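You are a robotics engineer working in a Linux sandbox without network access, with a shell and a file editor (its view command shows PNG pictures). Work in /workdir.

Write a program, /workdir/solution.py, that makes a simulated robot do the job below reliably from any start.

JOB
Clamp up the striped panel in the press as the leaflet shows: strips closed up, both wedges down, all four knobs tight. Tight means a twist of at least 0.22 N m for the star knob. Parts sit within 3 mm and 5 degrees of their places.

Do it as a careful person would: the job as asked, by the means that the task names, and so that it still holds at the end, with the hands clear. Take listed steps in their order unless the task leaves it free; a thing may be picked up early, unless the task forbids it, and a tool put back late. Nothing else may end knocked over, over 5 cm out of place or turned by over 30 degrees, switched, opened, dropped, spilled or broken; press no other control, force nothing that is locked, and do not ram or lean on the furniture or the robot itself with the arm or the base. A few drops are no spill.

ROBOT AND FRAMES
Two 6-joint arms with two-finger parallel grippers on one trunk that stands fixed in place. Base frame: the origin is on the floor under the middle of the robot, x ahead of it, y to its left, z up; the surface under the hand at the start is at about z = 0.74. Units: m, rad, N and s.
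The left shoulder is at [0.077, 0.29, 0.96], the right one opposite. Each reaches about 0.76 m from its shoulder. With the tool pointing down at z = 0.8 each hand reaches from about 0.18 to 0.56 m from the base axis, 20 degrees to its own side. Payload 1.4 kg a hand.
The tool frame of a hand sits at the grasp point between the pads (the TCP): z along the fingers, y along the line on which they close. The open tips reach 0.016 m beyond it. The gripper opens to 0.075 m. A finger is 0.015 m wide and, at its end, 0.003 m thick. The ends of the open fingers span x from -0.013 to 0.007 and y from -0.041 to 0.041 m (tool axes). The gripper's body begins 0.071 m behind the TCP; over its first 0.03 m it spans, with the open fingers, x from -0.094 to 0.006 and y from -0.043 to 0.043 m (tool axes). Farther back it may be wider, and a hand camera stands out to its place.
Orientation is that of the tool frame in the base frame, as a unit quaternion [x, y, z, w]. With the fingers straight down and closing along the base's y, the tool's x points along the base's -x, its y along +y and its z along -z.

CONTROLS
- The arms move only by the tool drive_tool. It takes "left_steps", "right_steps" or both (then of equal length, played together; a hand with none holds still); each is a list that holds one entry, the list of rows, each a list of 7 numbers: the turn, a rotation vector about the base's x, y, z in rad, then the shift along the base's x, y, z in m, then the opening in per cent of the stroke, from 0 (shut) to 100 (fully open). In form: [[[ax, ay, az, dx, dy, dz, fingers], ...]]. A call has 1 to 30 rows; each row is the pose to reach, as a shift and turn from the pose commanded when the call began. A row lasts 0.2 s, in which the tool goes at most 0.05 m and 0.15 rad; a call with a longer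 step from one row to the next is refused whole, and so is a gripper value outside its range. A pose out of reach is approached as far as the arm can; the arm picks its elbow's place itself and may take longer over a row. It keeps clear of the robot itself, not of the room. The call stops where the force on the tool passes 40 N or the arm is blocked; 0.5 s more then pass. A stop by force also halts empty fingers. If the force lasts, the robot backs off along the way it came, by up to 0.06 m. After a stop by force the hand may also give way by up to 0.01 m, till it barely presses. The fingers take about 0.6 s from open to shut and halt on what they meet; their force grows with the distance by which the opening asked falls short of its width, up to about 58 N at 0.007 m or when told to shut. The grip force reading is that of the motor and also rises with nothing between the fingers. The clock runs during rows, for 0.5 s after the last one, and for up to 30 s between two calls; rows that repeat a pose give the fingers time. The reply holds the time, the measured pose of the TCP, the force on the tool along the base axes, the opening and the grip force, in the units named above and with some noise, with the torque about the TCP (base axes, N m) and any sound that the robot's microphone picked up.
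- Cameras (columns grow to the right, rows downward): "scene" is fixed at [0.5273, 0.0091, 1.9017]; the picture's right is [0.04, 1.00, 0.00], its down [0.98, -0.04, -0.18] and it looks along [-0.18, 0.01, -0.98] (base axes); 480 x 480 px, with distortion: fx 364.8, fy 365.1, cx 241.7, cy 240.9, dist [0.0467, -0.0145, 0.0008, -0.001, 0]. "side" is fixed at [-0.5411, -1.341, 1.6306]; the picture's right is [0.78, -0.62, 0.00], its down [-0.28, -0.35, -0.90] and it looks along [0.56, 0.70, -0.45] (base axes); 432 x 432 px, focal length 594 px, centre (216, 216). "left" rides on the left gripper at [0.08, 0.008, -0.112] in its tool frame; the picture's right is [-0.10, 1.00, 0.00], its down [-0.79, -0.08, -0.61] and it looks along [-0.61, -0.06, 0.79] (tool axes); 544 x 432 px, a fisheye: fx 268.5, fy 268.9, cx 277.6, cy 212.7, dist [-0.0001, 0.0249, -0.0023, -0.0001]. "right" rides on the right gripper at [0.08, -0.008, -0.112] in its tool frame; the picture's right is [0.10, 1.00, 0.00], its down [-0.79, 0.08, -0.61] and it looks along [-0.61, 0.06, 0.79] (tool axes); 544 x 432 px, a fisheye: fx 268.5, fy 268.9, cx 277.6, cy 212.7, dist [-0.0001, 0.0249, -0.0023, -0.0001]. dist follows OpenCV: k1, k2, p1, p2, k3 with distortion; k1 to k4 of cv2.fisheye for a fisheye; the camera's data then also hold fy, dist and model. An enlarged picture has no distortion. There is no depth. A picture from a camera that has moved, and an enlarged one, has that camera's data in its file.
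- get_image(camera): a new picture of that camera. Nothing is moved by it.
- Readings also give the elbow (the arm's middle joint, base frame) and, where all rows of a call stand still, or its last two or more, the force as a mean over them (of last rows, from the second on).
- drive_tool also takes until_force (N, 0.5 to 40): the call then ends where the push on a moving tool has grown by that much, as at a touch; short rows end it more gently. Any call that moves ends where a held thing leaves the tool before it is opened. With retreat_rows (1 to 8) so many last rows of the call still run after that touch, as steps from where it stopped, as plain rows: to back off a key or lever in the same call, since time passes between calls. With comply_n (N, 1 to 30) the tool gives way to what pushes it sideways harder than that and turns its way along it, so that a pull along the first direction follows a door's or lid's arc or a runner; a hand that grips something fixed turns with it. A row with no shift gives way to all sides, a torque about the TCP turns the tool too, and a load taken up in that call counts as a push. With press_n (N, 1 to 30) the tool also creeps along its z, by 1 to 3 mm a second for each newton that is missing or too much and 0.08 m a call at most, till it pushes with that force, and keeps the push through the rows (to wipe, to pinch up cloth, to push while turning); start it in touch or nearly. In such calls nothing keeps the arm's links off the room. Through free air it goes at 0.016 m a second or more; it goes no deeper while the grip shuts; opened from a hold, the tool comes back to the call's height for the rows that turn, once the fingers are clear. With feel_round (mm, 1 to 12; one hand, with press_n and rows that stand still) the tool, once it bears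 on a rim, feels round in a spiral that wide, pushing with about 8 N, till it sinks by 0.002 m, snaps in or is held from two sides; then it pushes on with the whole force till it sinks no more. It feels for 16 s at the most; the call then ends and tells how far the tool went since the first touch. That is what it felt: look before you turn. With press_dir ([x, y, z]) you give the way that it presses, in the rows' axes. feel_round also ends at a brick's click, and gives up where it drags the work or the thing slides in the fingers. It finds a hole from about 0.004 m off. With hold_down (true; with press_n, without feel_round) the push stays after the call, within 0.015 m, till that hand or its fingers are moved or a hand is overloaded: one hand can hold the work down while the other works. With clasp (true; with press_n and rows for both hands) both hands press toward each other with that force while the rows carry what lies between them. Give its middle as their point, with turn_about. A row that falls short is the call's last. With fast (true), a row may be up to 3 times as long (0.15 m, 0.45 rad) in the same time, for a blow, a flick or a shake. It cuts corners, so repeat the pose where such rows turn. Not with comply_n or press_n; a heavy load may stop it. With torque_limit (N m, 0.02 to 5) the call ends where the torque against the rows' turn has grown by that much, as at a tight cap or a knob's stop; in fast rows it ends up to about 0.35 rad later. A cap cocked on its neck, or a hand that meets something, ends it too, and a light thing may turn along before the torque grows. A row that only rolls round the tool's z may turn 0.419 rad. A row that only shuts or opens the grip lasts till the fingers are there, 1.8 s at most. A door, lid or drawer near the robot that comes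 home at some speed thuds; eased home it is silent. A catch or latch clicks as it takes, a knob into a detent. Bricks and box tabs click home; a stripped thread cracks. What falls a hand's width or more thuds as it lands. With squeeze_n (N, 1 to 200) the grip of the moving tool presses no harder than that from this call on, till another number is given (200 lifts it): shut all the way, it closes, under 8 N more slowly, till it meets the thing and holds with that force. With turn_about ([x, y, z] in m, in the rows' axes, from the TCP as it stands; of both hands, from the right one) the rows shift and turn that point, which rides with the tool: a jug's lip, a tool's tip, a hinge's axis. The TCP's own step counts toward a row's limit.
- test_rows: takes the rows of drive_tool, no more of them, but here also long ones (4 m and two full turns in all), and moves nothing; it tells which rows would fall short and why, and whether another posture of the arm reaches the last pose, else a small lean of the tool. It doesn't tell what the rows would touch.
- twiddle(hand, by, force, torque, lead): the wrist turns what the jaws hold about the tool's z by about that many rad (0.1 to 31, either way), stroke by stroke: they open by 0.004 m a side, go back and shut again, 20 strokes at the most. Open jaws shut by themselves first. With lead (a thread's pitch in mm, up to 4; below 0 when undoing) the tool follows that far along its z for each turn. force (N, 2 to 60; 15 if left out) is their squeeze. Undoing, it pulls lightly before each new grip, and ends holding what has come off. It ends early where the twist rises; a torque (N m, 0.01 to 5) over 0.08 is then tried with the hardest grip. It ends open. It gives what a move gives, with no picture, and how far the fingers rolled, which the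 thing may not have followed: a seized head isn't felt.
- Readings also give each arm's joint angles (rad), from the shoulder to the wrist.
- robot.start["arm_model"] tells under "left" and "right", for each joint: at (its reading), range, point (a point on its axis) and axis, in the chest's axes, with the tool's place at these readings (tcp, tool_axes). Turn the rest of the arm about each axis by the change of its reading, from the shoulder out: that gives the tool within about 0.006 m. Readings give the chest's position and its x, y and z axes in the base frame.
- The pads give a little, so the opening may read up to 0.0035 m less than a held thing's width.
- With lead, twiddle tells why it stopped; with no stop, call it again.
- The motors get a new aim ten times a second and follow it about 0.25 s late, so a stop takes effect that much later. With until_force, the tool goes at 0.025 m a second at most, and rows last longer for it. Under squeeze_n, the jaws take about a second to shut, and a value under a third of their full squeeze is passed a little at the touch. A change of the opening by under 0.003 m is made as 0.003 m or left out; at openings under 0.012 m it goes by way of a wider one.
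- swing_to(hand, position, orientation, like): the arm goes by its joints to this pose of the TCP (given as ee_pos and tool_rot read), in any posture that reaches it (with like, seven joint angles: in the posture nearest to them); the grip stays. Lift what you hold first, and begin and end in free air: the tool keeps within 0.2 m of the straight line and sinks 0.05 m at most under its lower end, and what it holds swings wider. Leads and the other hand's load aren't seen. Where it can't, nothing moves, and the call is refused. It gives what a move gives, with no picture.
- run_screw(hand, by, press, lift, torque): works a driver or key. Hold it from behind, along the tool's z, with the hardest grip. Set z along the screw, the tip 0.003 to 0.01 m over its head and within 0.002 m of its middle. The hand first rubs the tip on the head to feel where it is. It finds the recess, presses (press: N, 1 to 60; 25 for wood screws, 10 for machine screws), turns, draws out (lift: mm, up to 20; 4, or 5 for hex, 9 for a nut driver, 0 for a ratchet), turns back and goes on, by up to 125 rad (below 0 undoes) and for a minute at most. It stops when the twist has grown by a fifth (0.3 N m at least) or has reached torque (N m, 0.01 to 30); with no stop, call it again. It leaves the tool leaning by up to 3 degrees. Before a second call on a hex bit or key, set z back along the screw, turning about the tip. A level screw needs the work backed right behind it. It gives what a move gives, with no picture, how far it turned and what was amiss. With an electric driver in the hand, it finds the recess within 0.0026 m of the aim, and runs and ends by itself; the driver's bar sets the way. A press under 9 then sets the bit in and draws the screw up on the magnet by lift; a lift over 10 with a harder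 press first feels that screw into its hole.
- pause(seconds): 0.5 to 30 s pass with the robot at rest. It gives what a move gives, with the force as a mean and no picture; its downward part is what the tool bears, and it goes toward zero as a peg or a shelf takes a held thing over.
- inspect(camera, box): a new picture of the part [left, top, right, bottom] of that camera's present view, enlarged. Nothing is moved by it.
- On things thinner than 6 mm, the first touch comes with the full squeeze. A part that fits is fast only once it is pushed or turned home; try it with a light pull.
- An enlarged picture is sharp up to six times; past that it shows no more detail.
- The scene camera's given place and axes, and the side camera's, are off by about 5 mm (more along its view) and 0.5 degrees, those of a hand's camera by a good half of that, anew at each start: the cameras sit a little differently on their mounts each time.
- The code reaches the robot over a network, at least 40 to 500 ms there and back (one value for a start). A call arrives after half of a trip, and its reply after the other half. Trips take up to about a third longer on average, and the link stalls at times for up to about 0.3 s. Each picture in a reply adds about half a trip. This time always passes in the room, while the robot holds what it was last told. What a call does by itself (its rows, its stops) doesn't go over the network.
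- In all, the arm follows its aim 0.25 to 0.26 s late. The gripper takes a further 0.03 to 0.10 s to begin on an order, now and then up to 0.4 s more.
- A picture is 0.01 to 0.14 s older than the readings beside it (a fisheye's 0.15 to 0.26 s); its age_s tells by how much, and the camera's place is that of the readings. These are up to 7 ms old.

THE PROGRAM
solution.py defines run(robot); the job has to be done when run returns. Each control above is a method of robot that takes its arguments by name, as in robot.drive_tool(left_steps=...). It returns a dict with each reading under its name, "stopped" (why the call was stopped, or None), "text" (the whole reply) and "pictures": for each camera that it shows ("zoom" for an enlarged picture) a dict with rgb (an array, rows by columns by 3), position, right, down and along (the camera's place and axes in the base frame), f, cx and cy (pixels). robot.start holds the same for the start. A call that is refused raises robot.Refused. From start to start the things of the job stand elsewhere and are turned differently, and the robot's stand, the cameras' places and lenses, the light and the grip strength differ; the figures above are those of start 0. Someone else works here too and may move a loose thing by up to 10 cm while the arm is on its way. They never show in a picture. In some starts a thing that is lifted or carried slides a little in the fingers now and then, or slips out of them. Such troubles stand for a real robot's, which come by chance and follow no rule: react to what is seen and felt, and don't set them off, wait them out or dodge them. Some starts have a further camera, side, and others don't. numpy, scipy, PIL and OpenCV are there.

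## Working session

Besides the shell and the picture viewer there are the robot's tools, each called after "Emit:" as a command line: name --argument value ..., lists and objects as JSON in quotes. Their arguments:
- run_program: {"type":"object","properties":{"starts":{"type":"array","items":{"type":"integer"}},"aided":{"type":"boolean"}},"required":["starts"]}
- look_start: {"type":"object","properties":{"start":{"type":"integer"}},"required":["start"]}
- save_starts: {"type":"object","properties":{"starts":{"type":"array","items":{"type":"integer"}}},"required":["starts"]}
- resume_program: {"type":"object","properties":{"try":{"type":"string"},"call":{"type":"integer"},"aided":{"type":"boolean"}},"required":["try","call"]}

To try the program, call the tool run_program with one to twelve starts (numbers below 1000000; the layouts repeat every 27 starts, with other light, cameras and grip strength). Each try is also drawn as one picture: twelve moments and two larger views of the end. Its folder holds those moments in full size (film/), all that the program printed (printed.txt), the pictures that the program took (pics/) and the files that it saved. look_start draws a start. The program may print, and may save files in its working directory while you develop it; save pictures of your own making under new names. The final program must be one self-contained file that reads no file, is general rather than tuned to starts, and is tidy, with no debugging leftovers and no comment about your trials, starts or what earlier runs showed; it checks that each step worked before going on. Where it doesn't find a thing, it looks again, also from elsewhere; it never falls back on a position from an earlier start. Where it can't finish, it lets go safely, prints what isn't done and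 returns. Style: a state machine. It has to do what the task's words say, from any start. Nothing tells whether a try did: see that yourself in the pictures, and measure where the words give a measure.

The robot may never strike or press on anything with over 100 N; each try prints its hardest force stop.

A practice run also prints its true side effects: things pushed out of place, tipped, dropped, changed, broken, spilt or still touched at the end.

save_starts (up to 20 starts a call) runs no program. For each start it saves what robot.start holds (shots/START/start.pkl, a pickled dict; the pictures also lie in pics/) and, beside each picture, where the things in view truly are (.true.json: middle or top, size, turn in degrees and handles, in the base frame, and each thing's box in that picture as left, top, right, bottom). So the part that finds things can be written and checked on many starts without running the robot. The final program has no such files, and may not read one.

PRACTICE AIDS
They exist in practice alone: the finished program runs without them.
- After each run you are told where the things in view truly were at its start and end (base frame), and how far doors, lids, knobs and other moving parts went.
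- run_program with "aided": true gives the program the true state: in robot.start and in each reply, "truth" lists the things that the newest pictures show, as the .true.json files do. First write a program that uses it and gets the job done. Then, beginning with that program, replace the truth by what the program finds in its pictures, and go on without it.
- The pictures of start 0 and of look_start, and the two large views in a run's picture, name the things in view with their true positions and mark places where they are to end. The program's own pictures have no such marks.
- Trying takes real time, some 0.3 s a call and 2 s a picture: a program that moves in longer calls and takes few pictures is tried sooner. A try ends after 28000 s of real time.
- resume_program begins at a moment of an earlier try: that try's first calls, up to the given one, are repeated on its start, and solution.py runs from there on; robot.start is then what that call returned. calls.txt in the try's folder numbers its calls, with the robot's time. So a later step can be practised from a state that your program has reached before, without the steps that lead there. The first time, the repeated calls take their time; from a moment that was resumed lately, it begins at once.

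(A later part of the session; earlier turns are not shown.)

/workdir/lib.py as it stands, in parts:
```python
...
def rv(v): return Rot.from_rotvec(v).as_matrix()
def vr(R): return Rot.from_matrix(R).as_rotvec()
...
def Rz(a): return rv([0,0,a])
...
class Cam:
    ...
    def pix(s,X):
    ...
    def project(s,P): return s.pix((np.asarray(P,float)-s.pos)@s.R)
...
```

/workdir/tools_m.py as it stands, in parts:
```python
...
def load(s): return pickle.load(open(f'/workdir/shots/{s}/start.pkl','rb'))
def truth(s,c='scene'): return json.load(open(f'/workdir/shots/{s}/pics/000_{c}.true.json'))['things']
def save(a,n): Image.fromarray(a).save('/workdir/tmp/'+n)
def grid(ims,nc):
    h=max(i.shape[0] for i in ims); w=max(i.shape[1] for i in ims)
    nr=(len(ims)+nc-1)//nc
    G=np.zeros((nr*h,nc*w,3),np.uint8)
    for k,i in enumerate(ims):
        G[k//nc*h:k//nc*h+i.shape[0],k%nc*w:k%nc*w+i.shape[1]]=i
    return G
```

View /workdir/tmp/z.png

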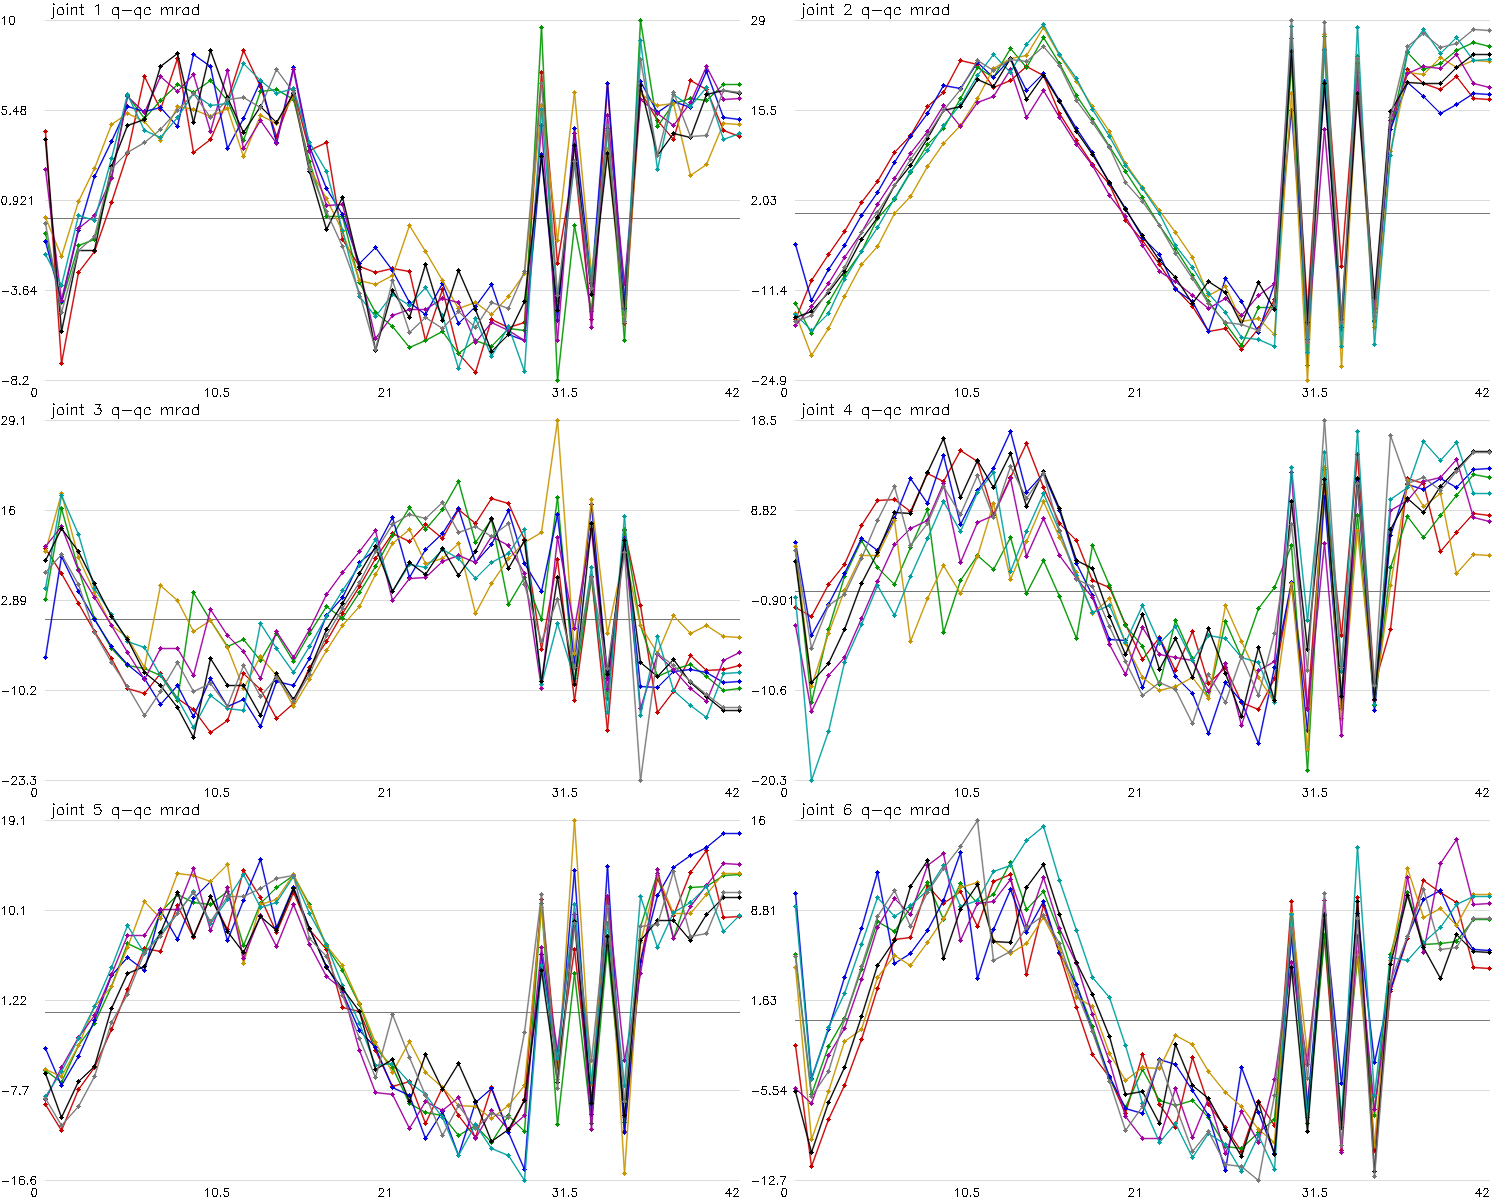

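```bash
cd /workdir; cat > vis.py <<'E'
from lib import *
from scipy.spatial import ConvexHull
BOXE=[(0,1),(2,3),(4,5),(6,7),(0,2),(1,3),(4,6),(5,7),(0,4),(1,5),(2,6),(3,7)]
def box(x0,x1,y0,y1,z0,z1): return np.array([[x,y,z] for x in (x0,x1) for y in (y0,y1) for z in (z0,z1)],float)
def planes(V):
    return np.unique(np.round(ConvexHull(V).equations,7),axis=0)
def prism(c,r,z0,z1,n=10):
    a=np.arange(n)*2*np.pi/n; return np.array([[c[0]+r*np.cos(t),c[1]+r*np.sin(t),z] for t in a for z in (z0,z1)])
class Shape:
    def __init__(s,boxes,circles=(),cyls=(),step=.003,like=None,extra=()):
        s.boxes,s.cyls=boxes,cyls; P=[];T=[];s.counts=[]
        k=0
        for V in boxes:
            for a,b in BOXE:
                d=V[b]-V[a]; L=np.linalg.norm(d); n=like.counts[k] if like else max(2,int(L/step)); s.counts.append(n); k+=1
                P.append(V[a]+np.outer((np.arange(n)+.5)/n,d)); T.append(np.tile(d/L,(n,1)))
        P,T=(np.concatenate(P),np.concatenate(T)) if P else (np.zeros((0,3)),)*2
        if like: s.keep=like.keep
        else:
            s.solids=[planes(V) for V in boxes]
            u=np.cross(T,[.36,.48,.8]); u/=np.linalg.norm(u,axis=1)[:,None]; v=np.cross(T,u); occ=0
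            for a in np.arange(16)*np.pi/8+.1:
                Q=P+3e-4*(np.cos(a)*u+np.sin(a)*v); ins=np.zeros(len(P),bool)
                for E in s.solids: ins|=(Q@E[:,:3].T+E[:,3]).max(1)<0
                occ=occ+ins
            s.keep=(np.abs(occ-8)>1)&(occ<15)
            s.solids+=[planes(prism(c,r*.97,z0,z1)) for c,r,z0,z1 in cyls]+[planes(V) for V in extra]
        P,T=[P[s.keep]],[T[s.keep]]
        for c,r,n in circles:
            a=np.arange(n)*2*np.pi/n; P.append(np.array(c)+r*np.c_[np.cos(a),np.sin(a),0*a]); T.append(np.c_[-np.sin(a),np.cos(a),0*a])
        s.P,s.T=np.concatenate(P),np.concatenate(T)
    def edges(s,eye):
        P,T=[s.P],[s.T]
        for c,r,z0,z1 in s.cyls:
            d=eye[:2]-c; L=max(np.hypot(*d),r*1.01); a=np.arctan2(d[1],d[0]); b=np.arccos(r/L)
            z=z0+(z1-z0)*(np.arange(10)+.5)/10
            for t in (a-b,a+b): P.append(np.c_[np.tile(c+r*np.array([np.cos(t),np.sin(t)]),(10,1)),z]); T.append(np.tile([0,0,1.],(10,1)))
        return np.concatenate(P),np.concatenate(T)
def hidden(P,eye,solids,grow=-1e-4):
    D=eye-P; out=np.zeros(len(P),bool)
    for E in solids:
        a=P@E[:,:3].T+E[:,3]-grow; b=D@E[:,:3].T; b[np.abs(b)<1e-12]=1e-12; t=-a/b
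        out|=np.maximum(np.where(b<0,t,-1).max(1),0)<np.minimum(np.where(b>0,t,2).min(1),1)
    return out
def placed(solids,R,t): return [np.c_[E[:,:3]@R.T,E[:,3]-E[:,:3]@R.T@t] for E in solids]
def prep(rgb,sig=.7): return cv2.GaussianBlur(np.sqrt(rgb.astype(np.float32)+8)*16,(0,0),sig)
def peaks(img,uv,n,reach,K=3,tang=(-1.5,0,1.5),floor=2.5):
    s=np.arange(-reach-2,reach+2.01,.5); t=np.c_[-n[:,1],n[:,0]]; prof=0
    for o in tang:
        g=(uv+o*t)[:,None]+s[None,:,None]*n[:,None]; prof=prof+cv2.remap(img,g[...,0].astype(np.float32),g[...,1].astype(np.float32),cv2.INTER_CUBIC,borderMode=cv2.BORDER_REPLICATE)
    G=np.linalg.norm(prof[:,2:]-prof[:,:-2],axis=2)/len(tang)/1.73; s=s[1:-1]
    a,b,c=G[:,:-2],G[:,1:-1],G[:,2:]; top=(b>a)&(b>=c)&(b>floor)
    pos=s[1:-1]+.25*(a-c)/np.minimum(a-2*b+c,-1e-6); st=np.where(top,b,0); i=np.argsort(-st,1)[:,:K]
    return np.take_along_axis(pos,i,1),np.take_along_axis(st,i,1)
def normals(cam,P,T):
    uv=cam.project(P); d=cam.project(P+1e-4*T)-uv; L=np.linalg.norm(d,axis=1)
    return uv,np.c_[-d[:,1],d[:,0]]/np.maximum(L,1e-9)[:,None],L*1e4
PG=dict(bx0=-.137,bx1=.138,by=.144,bh=.012,fx0=.111,fx1=.138,fy=.1375,fh=.048,rx0=-.084,ry0=.122,rh=.042,rw=.013,nh=.03,px0=-.135,px1=-.111,ph=.048,kx0=-.135,kx1=-.105,kx2=-.109,ky0=.082,ky1=.12,kh=.048,sx=.1237,sy=.056,sh=.08,d0=-.09,d1=.094,dy=.0225,dr=.004,sr=.004)
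def press(g,like=None):
    class G: pass
    G=type('G',(),g)
    B=[box(G.bx0,G.bx1,-G.by,G.by,0,G.bh),box(G.fx0,G.fx1,-G.fy,G.fy,G.bh,G.fh)];C=[];Y=[]
    for s in (-1,1):
        k=box(G.kx0,G.kx1,s*G.ky0,s*G.ky1,G.bh,G.kh); k[[5,7],0]=G.kx2
        B+=[box(G.rx0,G.fx0,s*G.ry0,s*G.fy,G.bh,G.rh),box(G.px1,G.fx0,s*G.sy-G.rw,s*G.sy+G.rw,G.bh,G.nh),box(G.px0,G.px1,s*G.sy-G.rw,s*G.sy+G.rw,G.bh,G.ph),k]
        for x in (G.d0,G.d1): C.append(([x,s*G.dy,G.bh+1e-5],G.dr,10))
        for x in (-G.sx,G.sx): Y.append((np.array([x,s*G.sy]),G.sr,G.fh,G.sh-.001)); C.append(([x,s*G.sy,G.sh],G.sr-.001,8))
    return Shape(B,C,Y,like=like)
def strip(kind):
    w={'wide ash strip':.018,'narrow ash strip':.013,'narrow walnut strip':.01,'wide walnut strip':.014}[kind]
    B=[box(-.12,.12,-w,w,0,.018)]
    if 'walnut' in kind: B.append(box(-.12,.12,-w-.004,w+.004,.006,.012))
    return Shape(B)
def fingers(w):
    out=[]
    for s in (-1,1):
        out.append(planes(np.array([[x,s*(w/2+y),z] for x,y,z in [(-.008,-.001,.018),(.002,-.001,.018),(-.008,.005,.018),(.002,.005,.018),(.008,-.001,-.005),(.008,.008,-.005),(.009,.024,-.06),(.009,-.001,-.07),(-.075,-.001,-.07),(-.075,.024,-.07),(-.014,-.001,.012),(.009,.024,-.075)]])))
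    out.append(planes(box(-.094,.012,-.062,.062,-.16,-.068)))
    return out
def draw(cam,P,vis,scale=2,col=(255,0,255),im=None):
    if im is None: im=cv2.resize(cam.rgb,None,fx=scale,fy=scale,interpolation=cv2.INTER_CUBIC)
    for u,v in (cam.project(P[vis])+.5)*scale-.5:
        if 0<=u<im.shape[1]-1 and 0<=v<im.shape[0]-1: im[int(v+.5),int(u+.5)]=col; im[int(v+.5),int(u+.5)-1]=col
    return im
def inview(cam,P):
    X=(P-cam.pos)@cam.R; uv=cam.pix(X); h,w=cam.rgb.shape[:2]
    ok=(X[:,2]>.01)&(uv[:,0]>4)&(uv[:,1]>4)&(uv[:,0]<w-5)&(uv[:,1]<h-5)
    if cam.model=='fisheye': ok&=np.hypot(uv[:,0]-cam.cx,uv[:,1]-cam.cy)<295
    return ok
def track(cam,img,P,T,reaches,pivot,prior=(.01,.08),sig=None):
    "moves cam"
    p0,R0=cam.pos.copy(),cam.R.copy(); x=np.zeros(6); W=np.diag([1/prior[0]**2]*3+[1/prior[1]**2]*3)
    def setx(x): M=rv(x[3:]); cam.pos=pivot+M@(p0-pivot)+x[:3]; cam.R=M@R0
    for reach in reaches:
        uv,n,L=normals(cam,P,T); pos,st=peaks(img,uv,n,reach)
        J=np.zeros((len(P),6))
        for i in range(6): setx(x+1e-5*np.eye(6)[i]); J[:,i]=((cam.project(P)-uv)*n).sum(1)/1e-5
        dx=np.zeros(6)
        for c in reach*np.array([.6,.4,.25,.2]):
            c=max(c,.4); e=pos-(J@dx)[:,None]; w=np.minimum(st,12)/12/(1+(e/c)**2)**2; i=w.argmax(1); k=np.arange(len(P)); w=w[k,i]/c**2*.2; y=pos[k,i]
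            dx=np.linalg.solve((J.T*w)@J+W,(J.T*w)@y-W@x)
        x=x+dx; setx(x)
    e=y-J@dx; good=(st[k,i]>0)&(np.abs(e)<1)
    return x,good.mean(),np.sqrt(np.mean(e[good]**2))
def coarse(cam,rgb,P,T,span=40,rolls=np.radians([-4,-2,0,2,4])):
    g=prep(rgb,1.5); gx,gy=cv2.Sobel(g,-1,1,0)/8,cv2.Sobel(g,-1,0,1)/8
    a=np.arange(8)*np.pi/8; E=np.stack([np.sqrt(np.minimum(np.linalg.norm(gx*np.cos(t)+gy*np.sin(t),axis=2),15)) for t in a]); E=E-E.mean(0)*.8
    R0=cam.R.copy(); best=(-1e9,); h,w=rgb.shape[:2]; sub=slice(None,None,max(1,len(P)//300)); P,T=P[sub],T[sub]
    uv,n,L=normals(cam,P,T); o=np.round(np.arctan2(n[:,1],n[:,0])/np.pi*8).astype(int)%8
    J=[]
    for i in range(3): cam.R=R0@rv(np.eye(3)[i]*1e-3); J.append((cam.project(P)-uv)/1e-3)
    s=np.arange(-span,span+1,3)/cam.fx; G=np.array([[u,v,r] for u in s for v in s for r in rolls])
    Q=np.round(uv+np.einsum('gi,inc->gnc',G,np.array(J))).astype(int)
    sc=E[o,np.clip(Q[...,1],0,h-1),np.clip(Q[...,0],0,w-1)].mean(1); cam.R=R0@rv(G[sc.argmax()]); return sc.max()
E
cat > tmp/fit1.py <<'E'
import sys; sys.path.insert(0,'/workdir')
from vis import *; from tools_m import *; import json,glob
S=press(PG); t0=np.array([.525,0,.74])
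views=[]
for run in ('005','006'):
    log=pickle.load(open(f'runs/{run}_start6/log.pkl','rb'))
    for k,r in enumerate(log):
        for h in ('left','right'):
            if h in r['pictures']: views.append((run,k,h,r['pictures'][h]))
MOUNT={'left':(np.array([.08,.008,-.112]),rv([-.4967,-.5476,1.6015])),'right':(np.array([.08,-.008,-.112]),rv([-.533,-.4835,1.416]))}
things=[t for t in truth(6) if 'strip' in t['name']]
SH=[(S,np.eye(3),t0)]+[(strip(t['name']),Rz(np.radians(t['yaw'])),np.array(t['centre'][:2]+[.74])) for t in things]
solids=sum([placed(s.solids,R,t) for s,R,t in SH],[])
ims=[];out=[]
for run,k,h,p in views:
    cam=Cam(p); img=prep(cam.rgb); Rt=cam.R@MOUNT[h][1].T; pt=cam.pos-Rt@MOUNT[h][0]; R0=cam.R.copy()
    def get():
        E=[s.edges(R.T@(cam.pos-t)) for s,R,t in SH]
        P=np.concatenate([e[0]@R.T+t for e,(s,R,t) in zip(E,SH)]); T=np.concatenate([e[1]@R.T for e,(s,R,t) in zip(E,SH)])
        Rt=cam.R@MOUNT[h][1].T; pt=cam.pos-Rt@MOUNT[h][0]
        v=inview(cam,P)&~hidden(P,cam.pos,solids+placed(fingers(.075),Rt,pt)); return P[v],T[v]
    P,T=get(); sc=coarse(cam,cam.rgb,P,T)
    for rs in ((10,8),(6,4),(3,2,2)): P,T=get(); x,good,rms=track(cam,img,P,T,rs,pt)
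    R1=cam.R@MOUNT[h][1].T; p1=cam.pos-R1@MOUNT[h][0]
    print(run,k,h,len(P),round(sc,2),round(good,2),round(rms,2),'tcp',pt,'err mm',np.round((p1-pt)*1e3,1),'deg',np.round(np.degrees(vr(R1@Rt.T)),1),np.round(np.degrees(vr(Rt.T@R1)),1))
    ims.append(draw(cam,P,slice(None),1.5)); out.append((run,k,h,cam,good))
save(grid([ims[i] for i in (0,4,5,11)],2),'z.png'); pickle.dump(out,open('tmp/views.pkl','wb'))
E
time python3 tmp/fit1.py
```

```text
005 0 right 3321 0.82 0.54 0.51 tcp [ 0.4515 -0.1218  0.9036] err mm [11.3 -0.2  0.3] deg [ 3.1  3.4 -1. ] [-3.9  2.3  1.1]
005 5 right 2961 0.81 0.45 0.52 tcp [ 0.452  -0.06    0.8648] err mm [ 3.7  2.3 -1.7] deg [ 2.3 -0.6 -1.2] [-2.  -1.2  1.2]
005 6 right 2712 0.79 0.51 0.51 tcp [ 0.4428 -0.0634  0.8511] err mm [5.9 5.6 1.6] deg [ 1.5  1.5 -0.9] [-1.9  1.   0.9]
005 7 right 2142 0.76 0.45 0.53 tcp [ 0.5436 -0.0608  0.8663] err mm [-0.9  4.9 -6.6] deg [ 2.1  1.6 -0.4] [-2.3  0.7  1.3]
005 8 right 2169 0.78 0.46 0.55 tcp [ 0.4511 -0.0394  0.8771] err mm [12.  -1.7 -2.5] deg [ 2.3  3.6 -1.4] [-3.6 -2.2  1.5]
005 9 right 2104 0.73 0.38 0.49 tcp [ 0.4158 -0.0417  0.872 ] err mm [6.8 3.6 1.5] deg [ 2.4  1.5 -0.8] [0.5 2.8 0.7]
005 10 right 1120 0.79 0.53 0.33 tcp [ 0.5271 -0.2698  0.8327] err mm [ 8.  -4.1  1.1] deg [1.7 4.5 0.2] [-1.7  4.6  0.3]
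005 12 right 886 0.99 0.73 0.41 tcp [ 0.4257 -0.4492  0.793 ] err mm [-6.8  3.7 -6.2] deg [ 4.1  2.7 -1.1] [-3.7  2.8  2.2]
005 16 right 2703 0.92 0.64 0.47 tcp [ 0.3491 -0.447   0.9413] err mm [15.2 -3.7  2.9] deg [4.3 2.9 0. ] [-4.3  2.9 -0. ]
005 17 right 2671 0.94 0.68 0.45 tcp [ 0.3501 -0.4471  0.9425] err mm [ 6.  19.8  9.5] deg [ 2.7  2.  -1.2] [-2.7  2.   1.2]
005 18 left 2286 0.6 0.4 0.52 tcp [0.4592 0.0362 0.8859] err mm [ 4.7  5.  -2.3] deg [ 5.1  3.8 -2.5] [0.5 6.3 2.6]
005 19 left 1650 0.61 0.34 0.5 tcp [0.478  0.0021 0.8771] err mm [ 6.   7.2 -8.9] deg [ 5.7 -4.   1.1] [-4.2  5.6 -0. ]
006 0 left 2430 0.83 0.62 0.4 tcp [0.3545 0.2612 0.8146] err mm [ 4.6  3.  -0.2] deg [ 1.7  1.4 -1.9] [-0.5  1.4  2.5]
006 4 left 2373 0.81 0.7 0.46 tcp [0.3513 0.4008 0.8211] err mm [-3.3 -3.2 -1.8] deg [ 0.8  1.5 -2.2] [0.4 1.5 2.4]
006 6 left 2350 0.89 0.71 0.47 tcp [0.4523 0.3606 0.8228] err mm [10.   0.4 -0.6] deg [ 1.2  1.3 -1.8] [-0.1  1.3  2.1]
006 8 left 1988 0.66 0.43 0.49 tcp [0.402  0.0738 0.8726] err mm [9.5 3.5 3.3] deg [ 2.2 -1.  -1.4] [-0.2  2.2  1.7]
006 13 right 2046 0.84 0.58 0.49 tcp [ 0.3714 -0.2195  0.8134] err mm [-0.8 -8.5 -4.8] deg [0.8 3.7 0.1] [-0.7  3.7  0.4]
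006 16 right 757 0.85 0.5 0.37 tcp [ 0.5802 -0.2785  0.8355] err mm [-12.2   3.3  -6.9] deg [ 4.5  2.  -1.9] [-2.6  2.1  4.1]
006 19 right 2275 0.86 0.63 0.42 tcp [ 0.5604 -0.2699  0.8342] err mm [6.2 9.4 3.9] deg [ 0.9  3.7 -0.9] [-2.9  0.6  2.6]
006 22 right 636 0.99 0.72 0.45 tcp [ 0.4676 -0.4463  0.792 ] err mm [-13.1   7.6 -14.1] deg [ 4.9  2.2 -1.4] [-3.4  2.1  3.8]
006 25 right 2880 0.8 0.58 0.5 tcp [ 0.4004 -0.1334  0.871 ] err mm [ 8.9 -1.5  5. ] deg [-0.8  4.9 -0.4] [-4.1  0.9  2.7]
006 30 right 2644 0.79 0.39 0.55 tcp [ 0.5501 -0.0981  0.876 ] err mm [-3.1 -2.5 -0.3] deg [-1.3 -0.1 -0.2] [ 0.5  1.2 -0.1]
006 33 right 3171 0.76 0.43 0.54 tcp [ 0.3974 -0.032   0.8626] err mm [ 2.3 -2.3 -3.3] deg [2.4 2.  0.1] [-2.4  2.   0.6]
006 38 right 3819 0.76 0.46 0.53 tcp [ 0.4069 -0.0245  0.9427] err mm [-0.9 -2.1 -5.8] deg [ 1.9  1.9 -0.6] [-1.9  1.9  0.8]
006 41 right 3776 0.75 0.47 0.48 tcp [ 0.4126 -0.0227  0.9447] err mm [ 2.8 -0.8 -4.3] deg [ 2.1  2.2 -0.7] [-2.1  2.   1. ]
real	0m9.336s
user	0m8.213s
sys	0m0.884s
```

View /workdir/tmp/z.png

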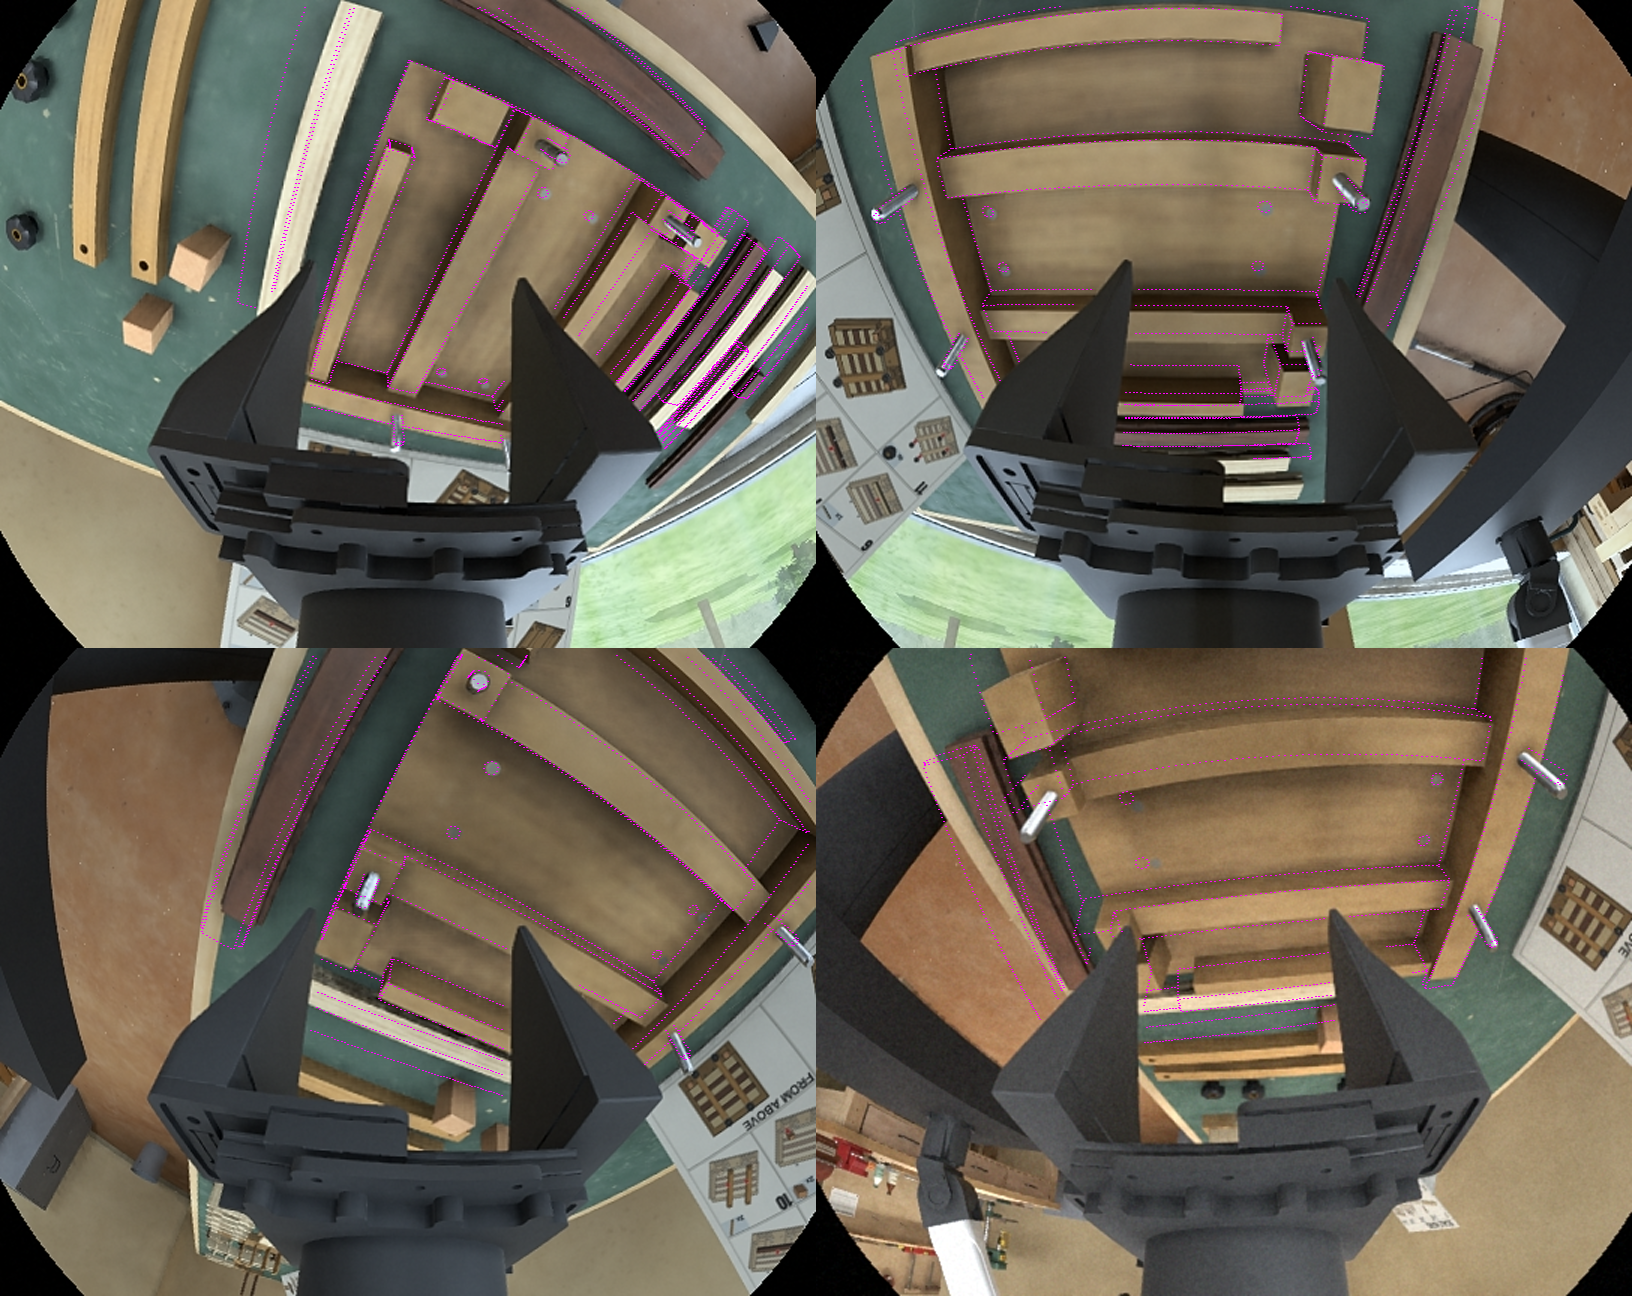

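```bash
cd /workdir; cat > tmp/fit2.py <<'E'
import sys; sys.path.insert(0,'/workdir')
from vis import *; from tools_m import *; import json,glob,copy
g=dict(PG); t0=np.array([.515,0,.74])
MOUNT={'left':(np.array([.08,.008,-.112]),rv([-.4967,-.5476,1.6015])),'right':(np.array([.08,-.008,-.112]),rv([-.533,-.4835,1.416]))}
groups=[]
for run in ('005','006'):
    log=pickle.load(open(f'runs/{run}_start6/log.pkl','rb'))
    for k,r in enumerate(log):
        for h in ('left','right'):
            if h in r['pictures']: groups.append(dict(n=(run,k),h=h,cams=[Cam(r['pictures'][h])],read=Cam(r['pictures'][h])))
        if 'zoom' in r['pictures']: groups[-1]['cams'].append(Cam(r['pictures']['zoom']))
keep=[('005',k) for k in (0,5,6,7,8,9,18,19)]+[('006',k) for k in (8,25,30,33,38,41)]
groups=[G for G in groups if G['n'] in keep]
S=press(g)
def get(cam,h,SH):
    solids=sum([placed(s.solids,R,t) for s,R,t in SH],[])
    E=[s.edges(R.T@(cam.pos-t)) for s,R,t in SH]
    P=np.concatenate([e[0]@R.T+t for e,(s,R,t) in zip(E,SH)]); T=np.concatenate([e[1]@R.T for e,(s,R,t) in zip(E,SH)])
    Rt=cam.R@MOUNT[h][1].T; pt=cam.pos-Rt@MOUNT[h][0]
    v=inview(cam,P)&~hidden(P,cam.pos,solids+placed(fingers(.075),Rt,pt)); return P,T,v,pt
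for G in groups:
    cam=G['cams'][0]; G['imgs']=[prep(c.rgb) for c in G['cams']]; SH=[(S,np.eye(3),t0)]
    P,T,v,pt=get(cam,G['h'],SH); coarse(cam,cam.rgb,P[v],T[v])
    for rs in ((10,8),(6,4),(3,2,2)): P,T,v,pt=get(cam,G['h'],SH); x,good,rms=track(cam,G['imgs'][0],P[v],T[v],rs,pt)
    print(G['n'],round(good,2),round(rms,2),end='; ')
things=[t for t in truth(6) if 'strip' in t['name']]; ST=[strip(t['name']) for t in things]
sp=np.array([t['centre'][:2]+[np.radians(t['yaw'])] for t in things]); sp0=sp.copy()
keys=list(g); NG=len(keys); NS=sp.size
def model(g,sp,like=None): return [(press(g,like),np.eye(3),t0)]+[(s,Rz(p[2]),np.array([p[0],p[1],.74])) for s,p in zip(ST,sp)]
def pts(SH,eye): return np.concatenate([s.edges(R.T@(eye-t))[0]@R.T+t for s,R,t in SH])
for it,reach in enumerate([6,6,5,5,4,4,3,3,3,2,2,2,1.5,1.5]):
    SH=model(g,sp); N=NG+NS+6*len(groups); H=np.zeros((N,N)); b=np.zeros(N)
    pert=[model({**g,k:g[k]+1e-5},sp,SH[0][0]) for k in keys]+[model(g,sp+1e-5*np.eye(NS)[i].reshape(sp.shape),SH[0][0]) for i in range(NS)]
    tot=[]
    for gi,G in enumerate(groups):
        c0=G['cams'][0]; P0=pts(SH,c0.pos); dP=[pts(m,c0.pos)-P0 for m in pert]
        for cam,img in zip(G['cams'],G['imgs']):
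            cam.pos,cam.R=c0.pos.copy(),c0.R.copy()
            if cam is not c0 and it<6: continue
            z=max(1,cam.fx/c0.fx*.5)
            P,T,v,pt=get(cam,G['h'],SH); P,T=P[v],T[v]
            if len(P)<5: continue
            uv,n,L=normals(cam,P,T); pos,st=peaks(img,uv,n,round(reach*z))
            A=np.stack([((cam.project(P+1e-5*e)-uv)*n).sum(1)/1e-5 for e in np.eye(3)],1)
            J=np.zeros((len(P),N)); J[:,:NG+NS]=np.stack([(A*d[v]).sum(1)/1e-5 for d in dP],1)
            J[:,NG+NS+6*gi:NG+NS+6*gi+3]=-A; J[:,NG+NS+6*gi+3:NG+NS+6*gi+6]=-np.cross(P-cam.pos,A)
            c=max(.5,reach*.5)*z; w=np.minimum(st,12)/12/(1+(pos/c)**2)**2; i=w.argmax(1); k=np.arange(len(P)); w=w[k,i]/z**2; y=pos[k,i]
            H+=(J.T*w)@J; b+=(J.T*w)@y; tot.append(np.abs(y[w>0])/z)
    H+=np.diag([1e5]*NG+[1e5,1e5,1e3]*len(ST)+([1e4]*3+[1e3]*3)*len(groups))
    if it<8: H[keys.index('sx'),keys.index('sx')]+=1e12
    H[keys.index('bx1'),keys.index('bx1')]+=0
    dx=np.linalg.solve(H,b)*1.3
    for k,d in zip(keys,dx): g[k]+=d
    sp=sp+dx[NG:NG+NS].reshape(sp.shape)
    for gi,G in enumerate(groups): d=dx[NG+NS+6*gi:][:6]; c=G['cams'][0]; c.pos=c.pos+d[:3]; c.R=rv(d[3:])@c.R
    print(it,np.median(np.concatenate(tot)).round(3),end=' ')
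print({k:round(float(v*1e3),1) for k,v in g.items()}); print((sp-sp0)*[1e3,1e3,57.3])
SH=model(g,sp); ims=[]
for G in groups:
    for cam in G['cams']:
        cam.pos,cam.R=G['cams'][0].pos,G['cams'][0].R
        P,T,v,pt=get(cam,G['h'],SH); ims.append(draw(cam,P,v,1))
    cam=G['cams'][0];h=G['h'];R1=cam.R@MOUNT[h][1].T; p1=cam.pos-R1@MOUNT[h][0];cam=G['read'];Rt=cam.R@MOUNT[h][1].T; pt=cam.pos-Rt@MOUNT[h][0]
    print(G['n'],h,pt,'err mm',np.round((p1-pt)*1e3,1),'deg',np.round(np.degrees(vr(R1@Rt.T)),1),np.round(np.degrees(vr(Rt.T@R1)),1))
save(grid([ims[i] for i in (6,9,11,12,13,16,17,21,22)],3),'z.png'); pickle.dump((g,sp,groups),open('tmp/geo.pkl','wb'))
E
time python3 tmp/fit2.py
```

```text
('005', 0) 0.85 0.42; ('005', 5) 0.83 0.48; ('005', 6) 0.85 0.44; ('005', 7) 0.78 0.49; ('005', 8) 0.75 0.42; ('005', 9) 0.85 0.4; ('005', 18) 0.77 0.5; ('005', 19) 0.4 0.47; ('006', 8) 0.43 0.44; ('006', 25) 0.79 0.39; ('006', 30) 0.75 0.43; ('006', 33) 0.86 0.44; ('006', 38) 0.87 0.37; ('006', 41) 0.88 0.38; 0 0.812 1 0.483 2 0.414 3 0.351 4 0.312 5 0.285 6 0.334 7 0.311 8 0.304 9 0.287 10 0.276 11 0.271 12 0.265 13 0.259 {'bx0': -136.6, 'bx1': 136.1, 'by': 142.7, 'bh': 11.9, 'fx0': 108.8, 'fx1': 135.0, 'fy': 136.6, 'fh': 46.8, 'rx0': -84.4, 'ry0': 121.5, 'rh': 41.0, 'rw': 13.0, 'nh': 31.9, 'px0': -134.7, 'px1': -110.7, 'ph': 47.1, 'kx0': -134.8, 'kx1': -103.4, 'kx2': -108.8, 'ky0': 82.4, 'ky1': 118.6, 'kh': 47.3, 'sx': 121.6, 'sy': 55.3, 'sh': 81.1, 'd0': -90.4, 'd1': 90.7, 'dy': 22.2, 'dr': 3.8, 'sr': 4.0}
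[[ -0.7557  -6.9833   2.0748]
 [ -2.2836   1.6513  -0.5562]
 [ -0.3129   1.1178   1.0116]
 [ -2.6867  -0.15     0.2866]
 [  0.0139  -5.3221  -0.0554]
 [ -0.1926   0.851   -0.3424]
 [ -4.3925   0.1708 -13.2371]]
('005', 0) right [ 0.4515 -0.1218  0.9036] err mm [ 2.2 10.8 -0.8] deg [-0.6  3.6 -1.2] [-0.5  3.6  1.2]
('005', 5) right [ 0.452  -0.06    0.8648] err mm [ 2.7  8.8 -1.6] deg [-1.1  3.6 -1.1] [0.  3.7 1.1]
('005', 6) right [ 0.4428 -0.0634  0.8511] err mm [ 0.5 10.6 -1.5] deg [-1.3  3.8 -1. ] [0.1 4.  0.9]
('005', 7) right [ 0.5436 -0.0608  0.8663] err mm [-0.8 10.8 -8.4] deg [-0.8  4.1 -0.5] [-0.6  4.1  0.7]
('005', 8) right [ 0.4511 -0.0394  0.8771] err mm [ 2.3  6.5 -4.2] deg [-1.8  3.4 -1.5] [-3.4  1.9  1.5]
('005', 9) right [ 0.4158 -0.0417  0.872 ] err mm [ 1.7  9.6 -3.5] deg [-1.3  3.8 -0.8] [4.  0.2 0.8]
('005', 18) left [0.4592 0.0362 0.8859] err mm [-5.6 31.7 -8.4] deg [ 3.2  3.  -2.3] [0.9 4.3 2.3]
('005', 19) left [0.478  0.0021 0.8771] err mm [-5.1  4.1 -9.7] deg [ 6.4 -3.8  1. ] [-4.   6.4  0.1]
('006', 8) left [0.402  0.0738 0.8726] err mm [2.1 0.9 2.1] deg [ 2.  -0.3 -2. ] [0.6 2.  2. ]
('006', 25) right [ 0.4004 -0.1334  0.871 ] err mm [ 0.1 10.9 -3.3] deg [-0.7  4.1 -0.9] [-3.2  0.8  2.7]
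('006', 30) right [ 0.5501 -0.0981  0.876 ] err mm [-0.1 13.7 -5.8] deg [-0.5  4.3 -0.3] [-3.2  1.6  2.5]
('006', 33) right [ 0.3974 -0.032   0.8626] err mm [ 2.6  5.6 -6.4] deg [-1.7  3.7 -0.8] [1.9 3.7 0.2]
('006', 38) right [ 0.4069 -0.0245  0.9427] err mm [ 1.5 10.8 -4.9] deg [-1.9  3.5 -0.9] [1.9 3.5 0.9]
('006', 41) right [ 0.4126 -0.0227  0.9447] err mm [ 3.1 10.  -2.8] deg [-1.4  3.2 -0.9] [1.3 3.3 0.9]
real	0m25.103s
user	0m40.224s
sys	0m0.771s
```

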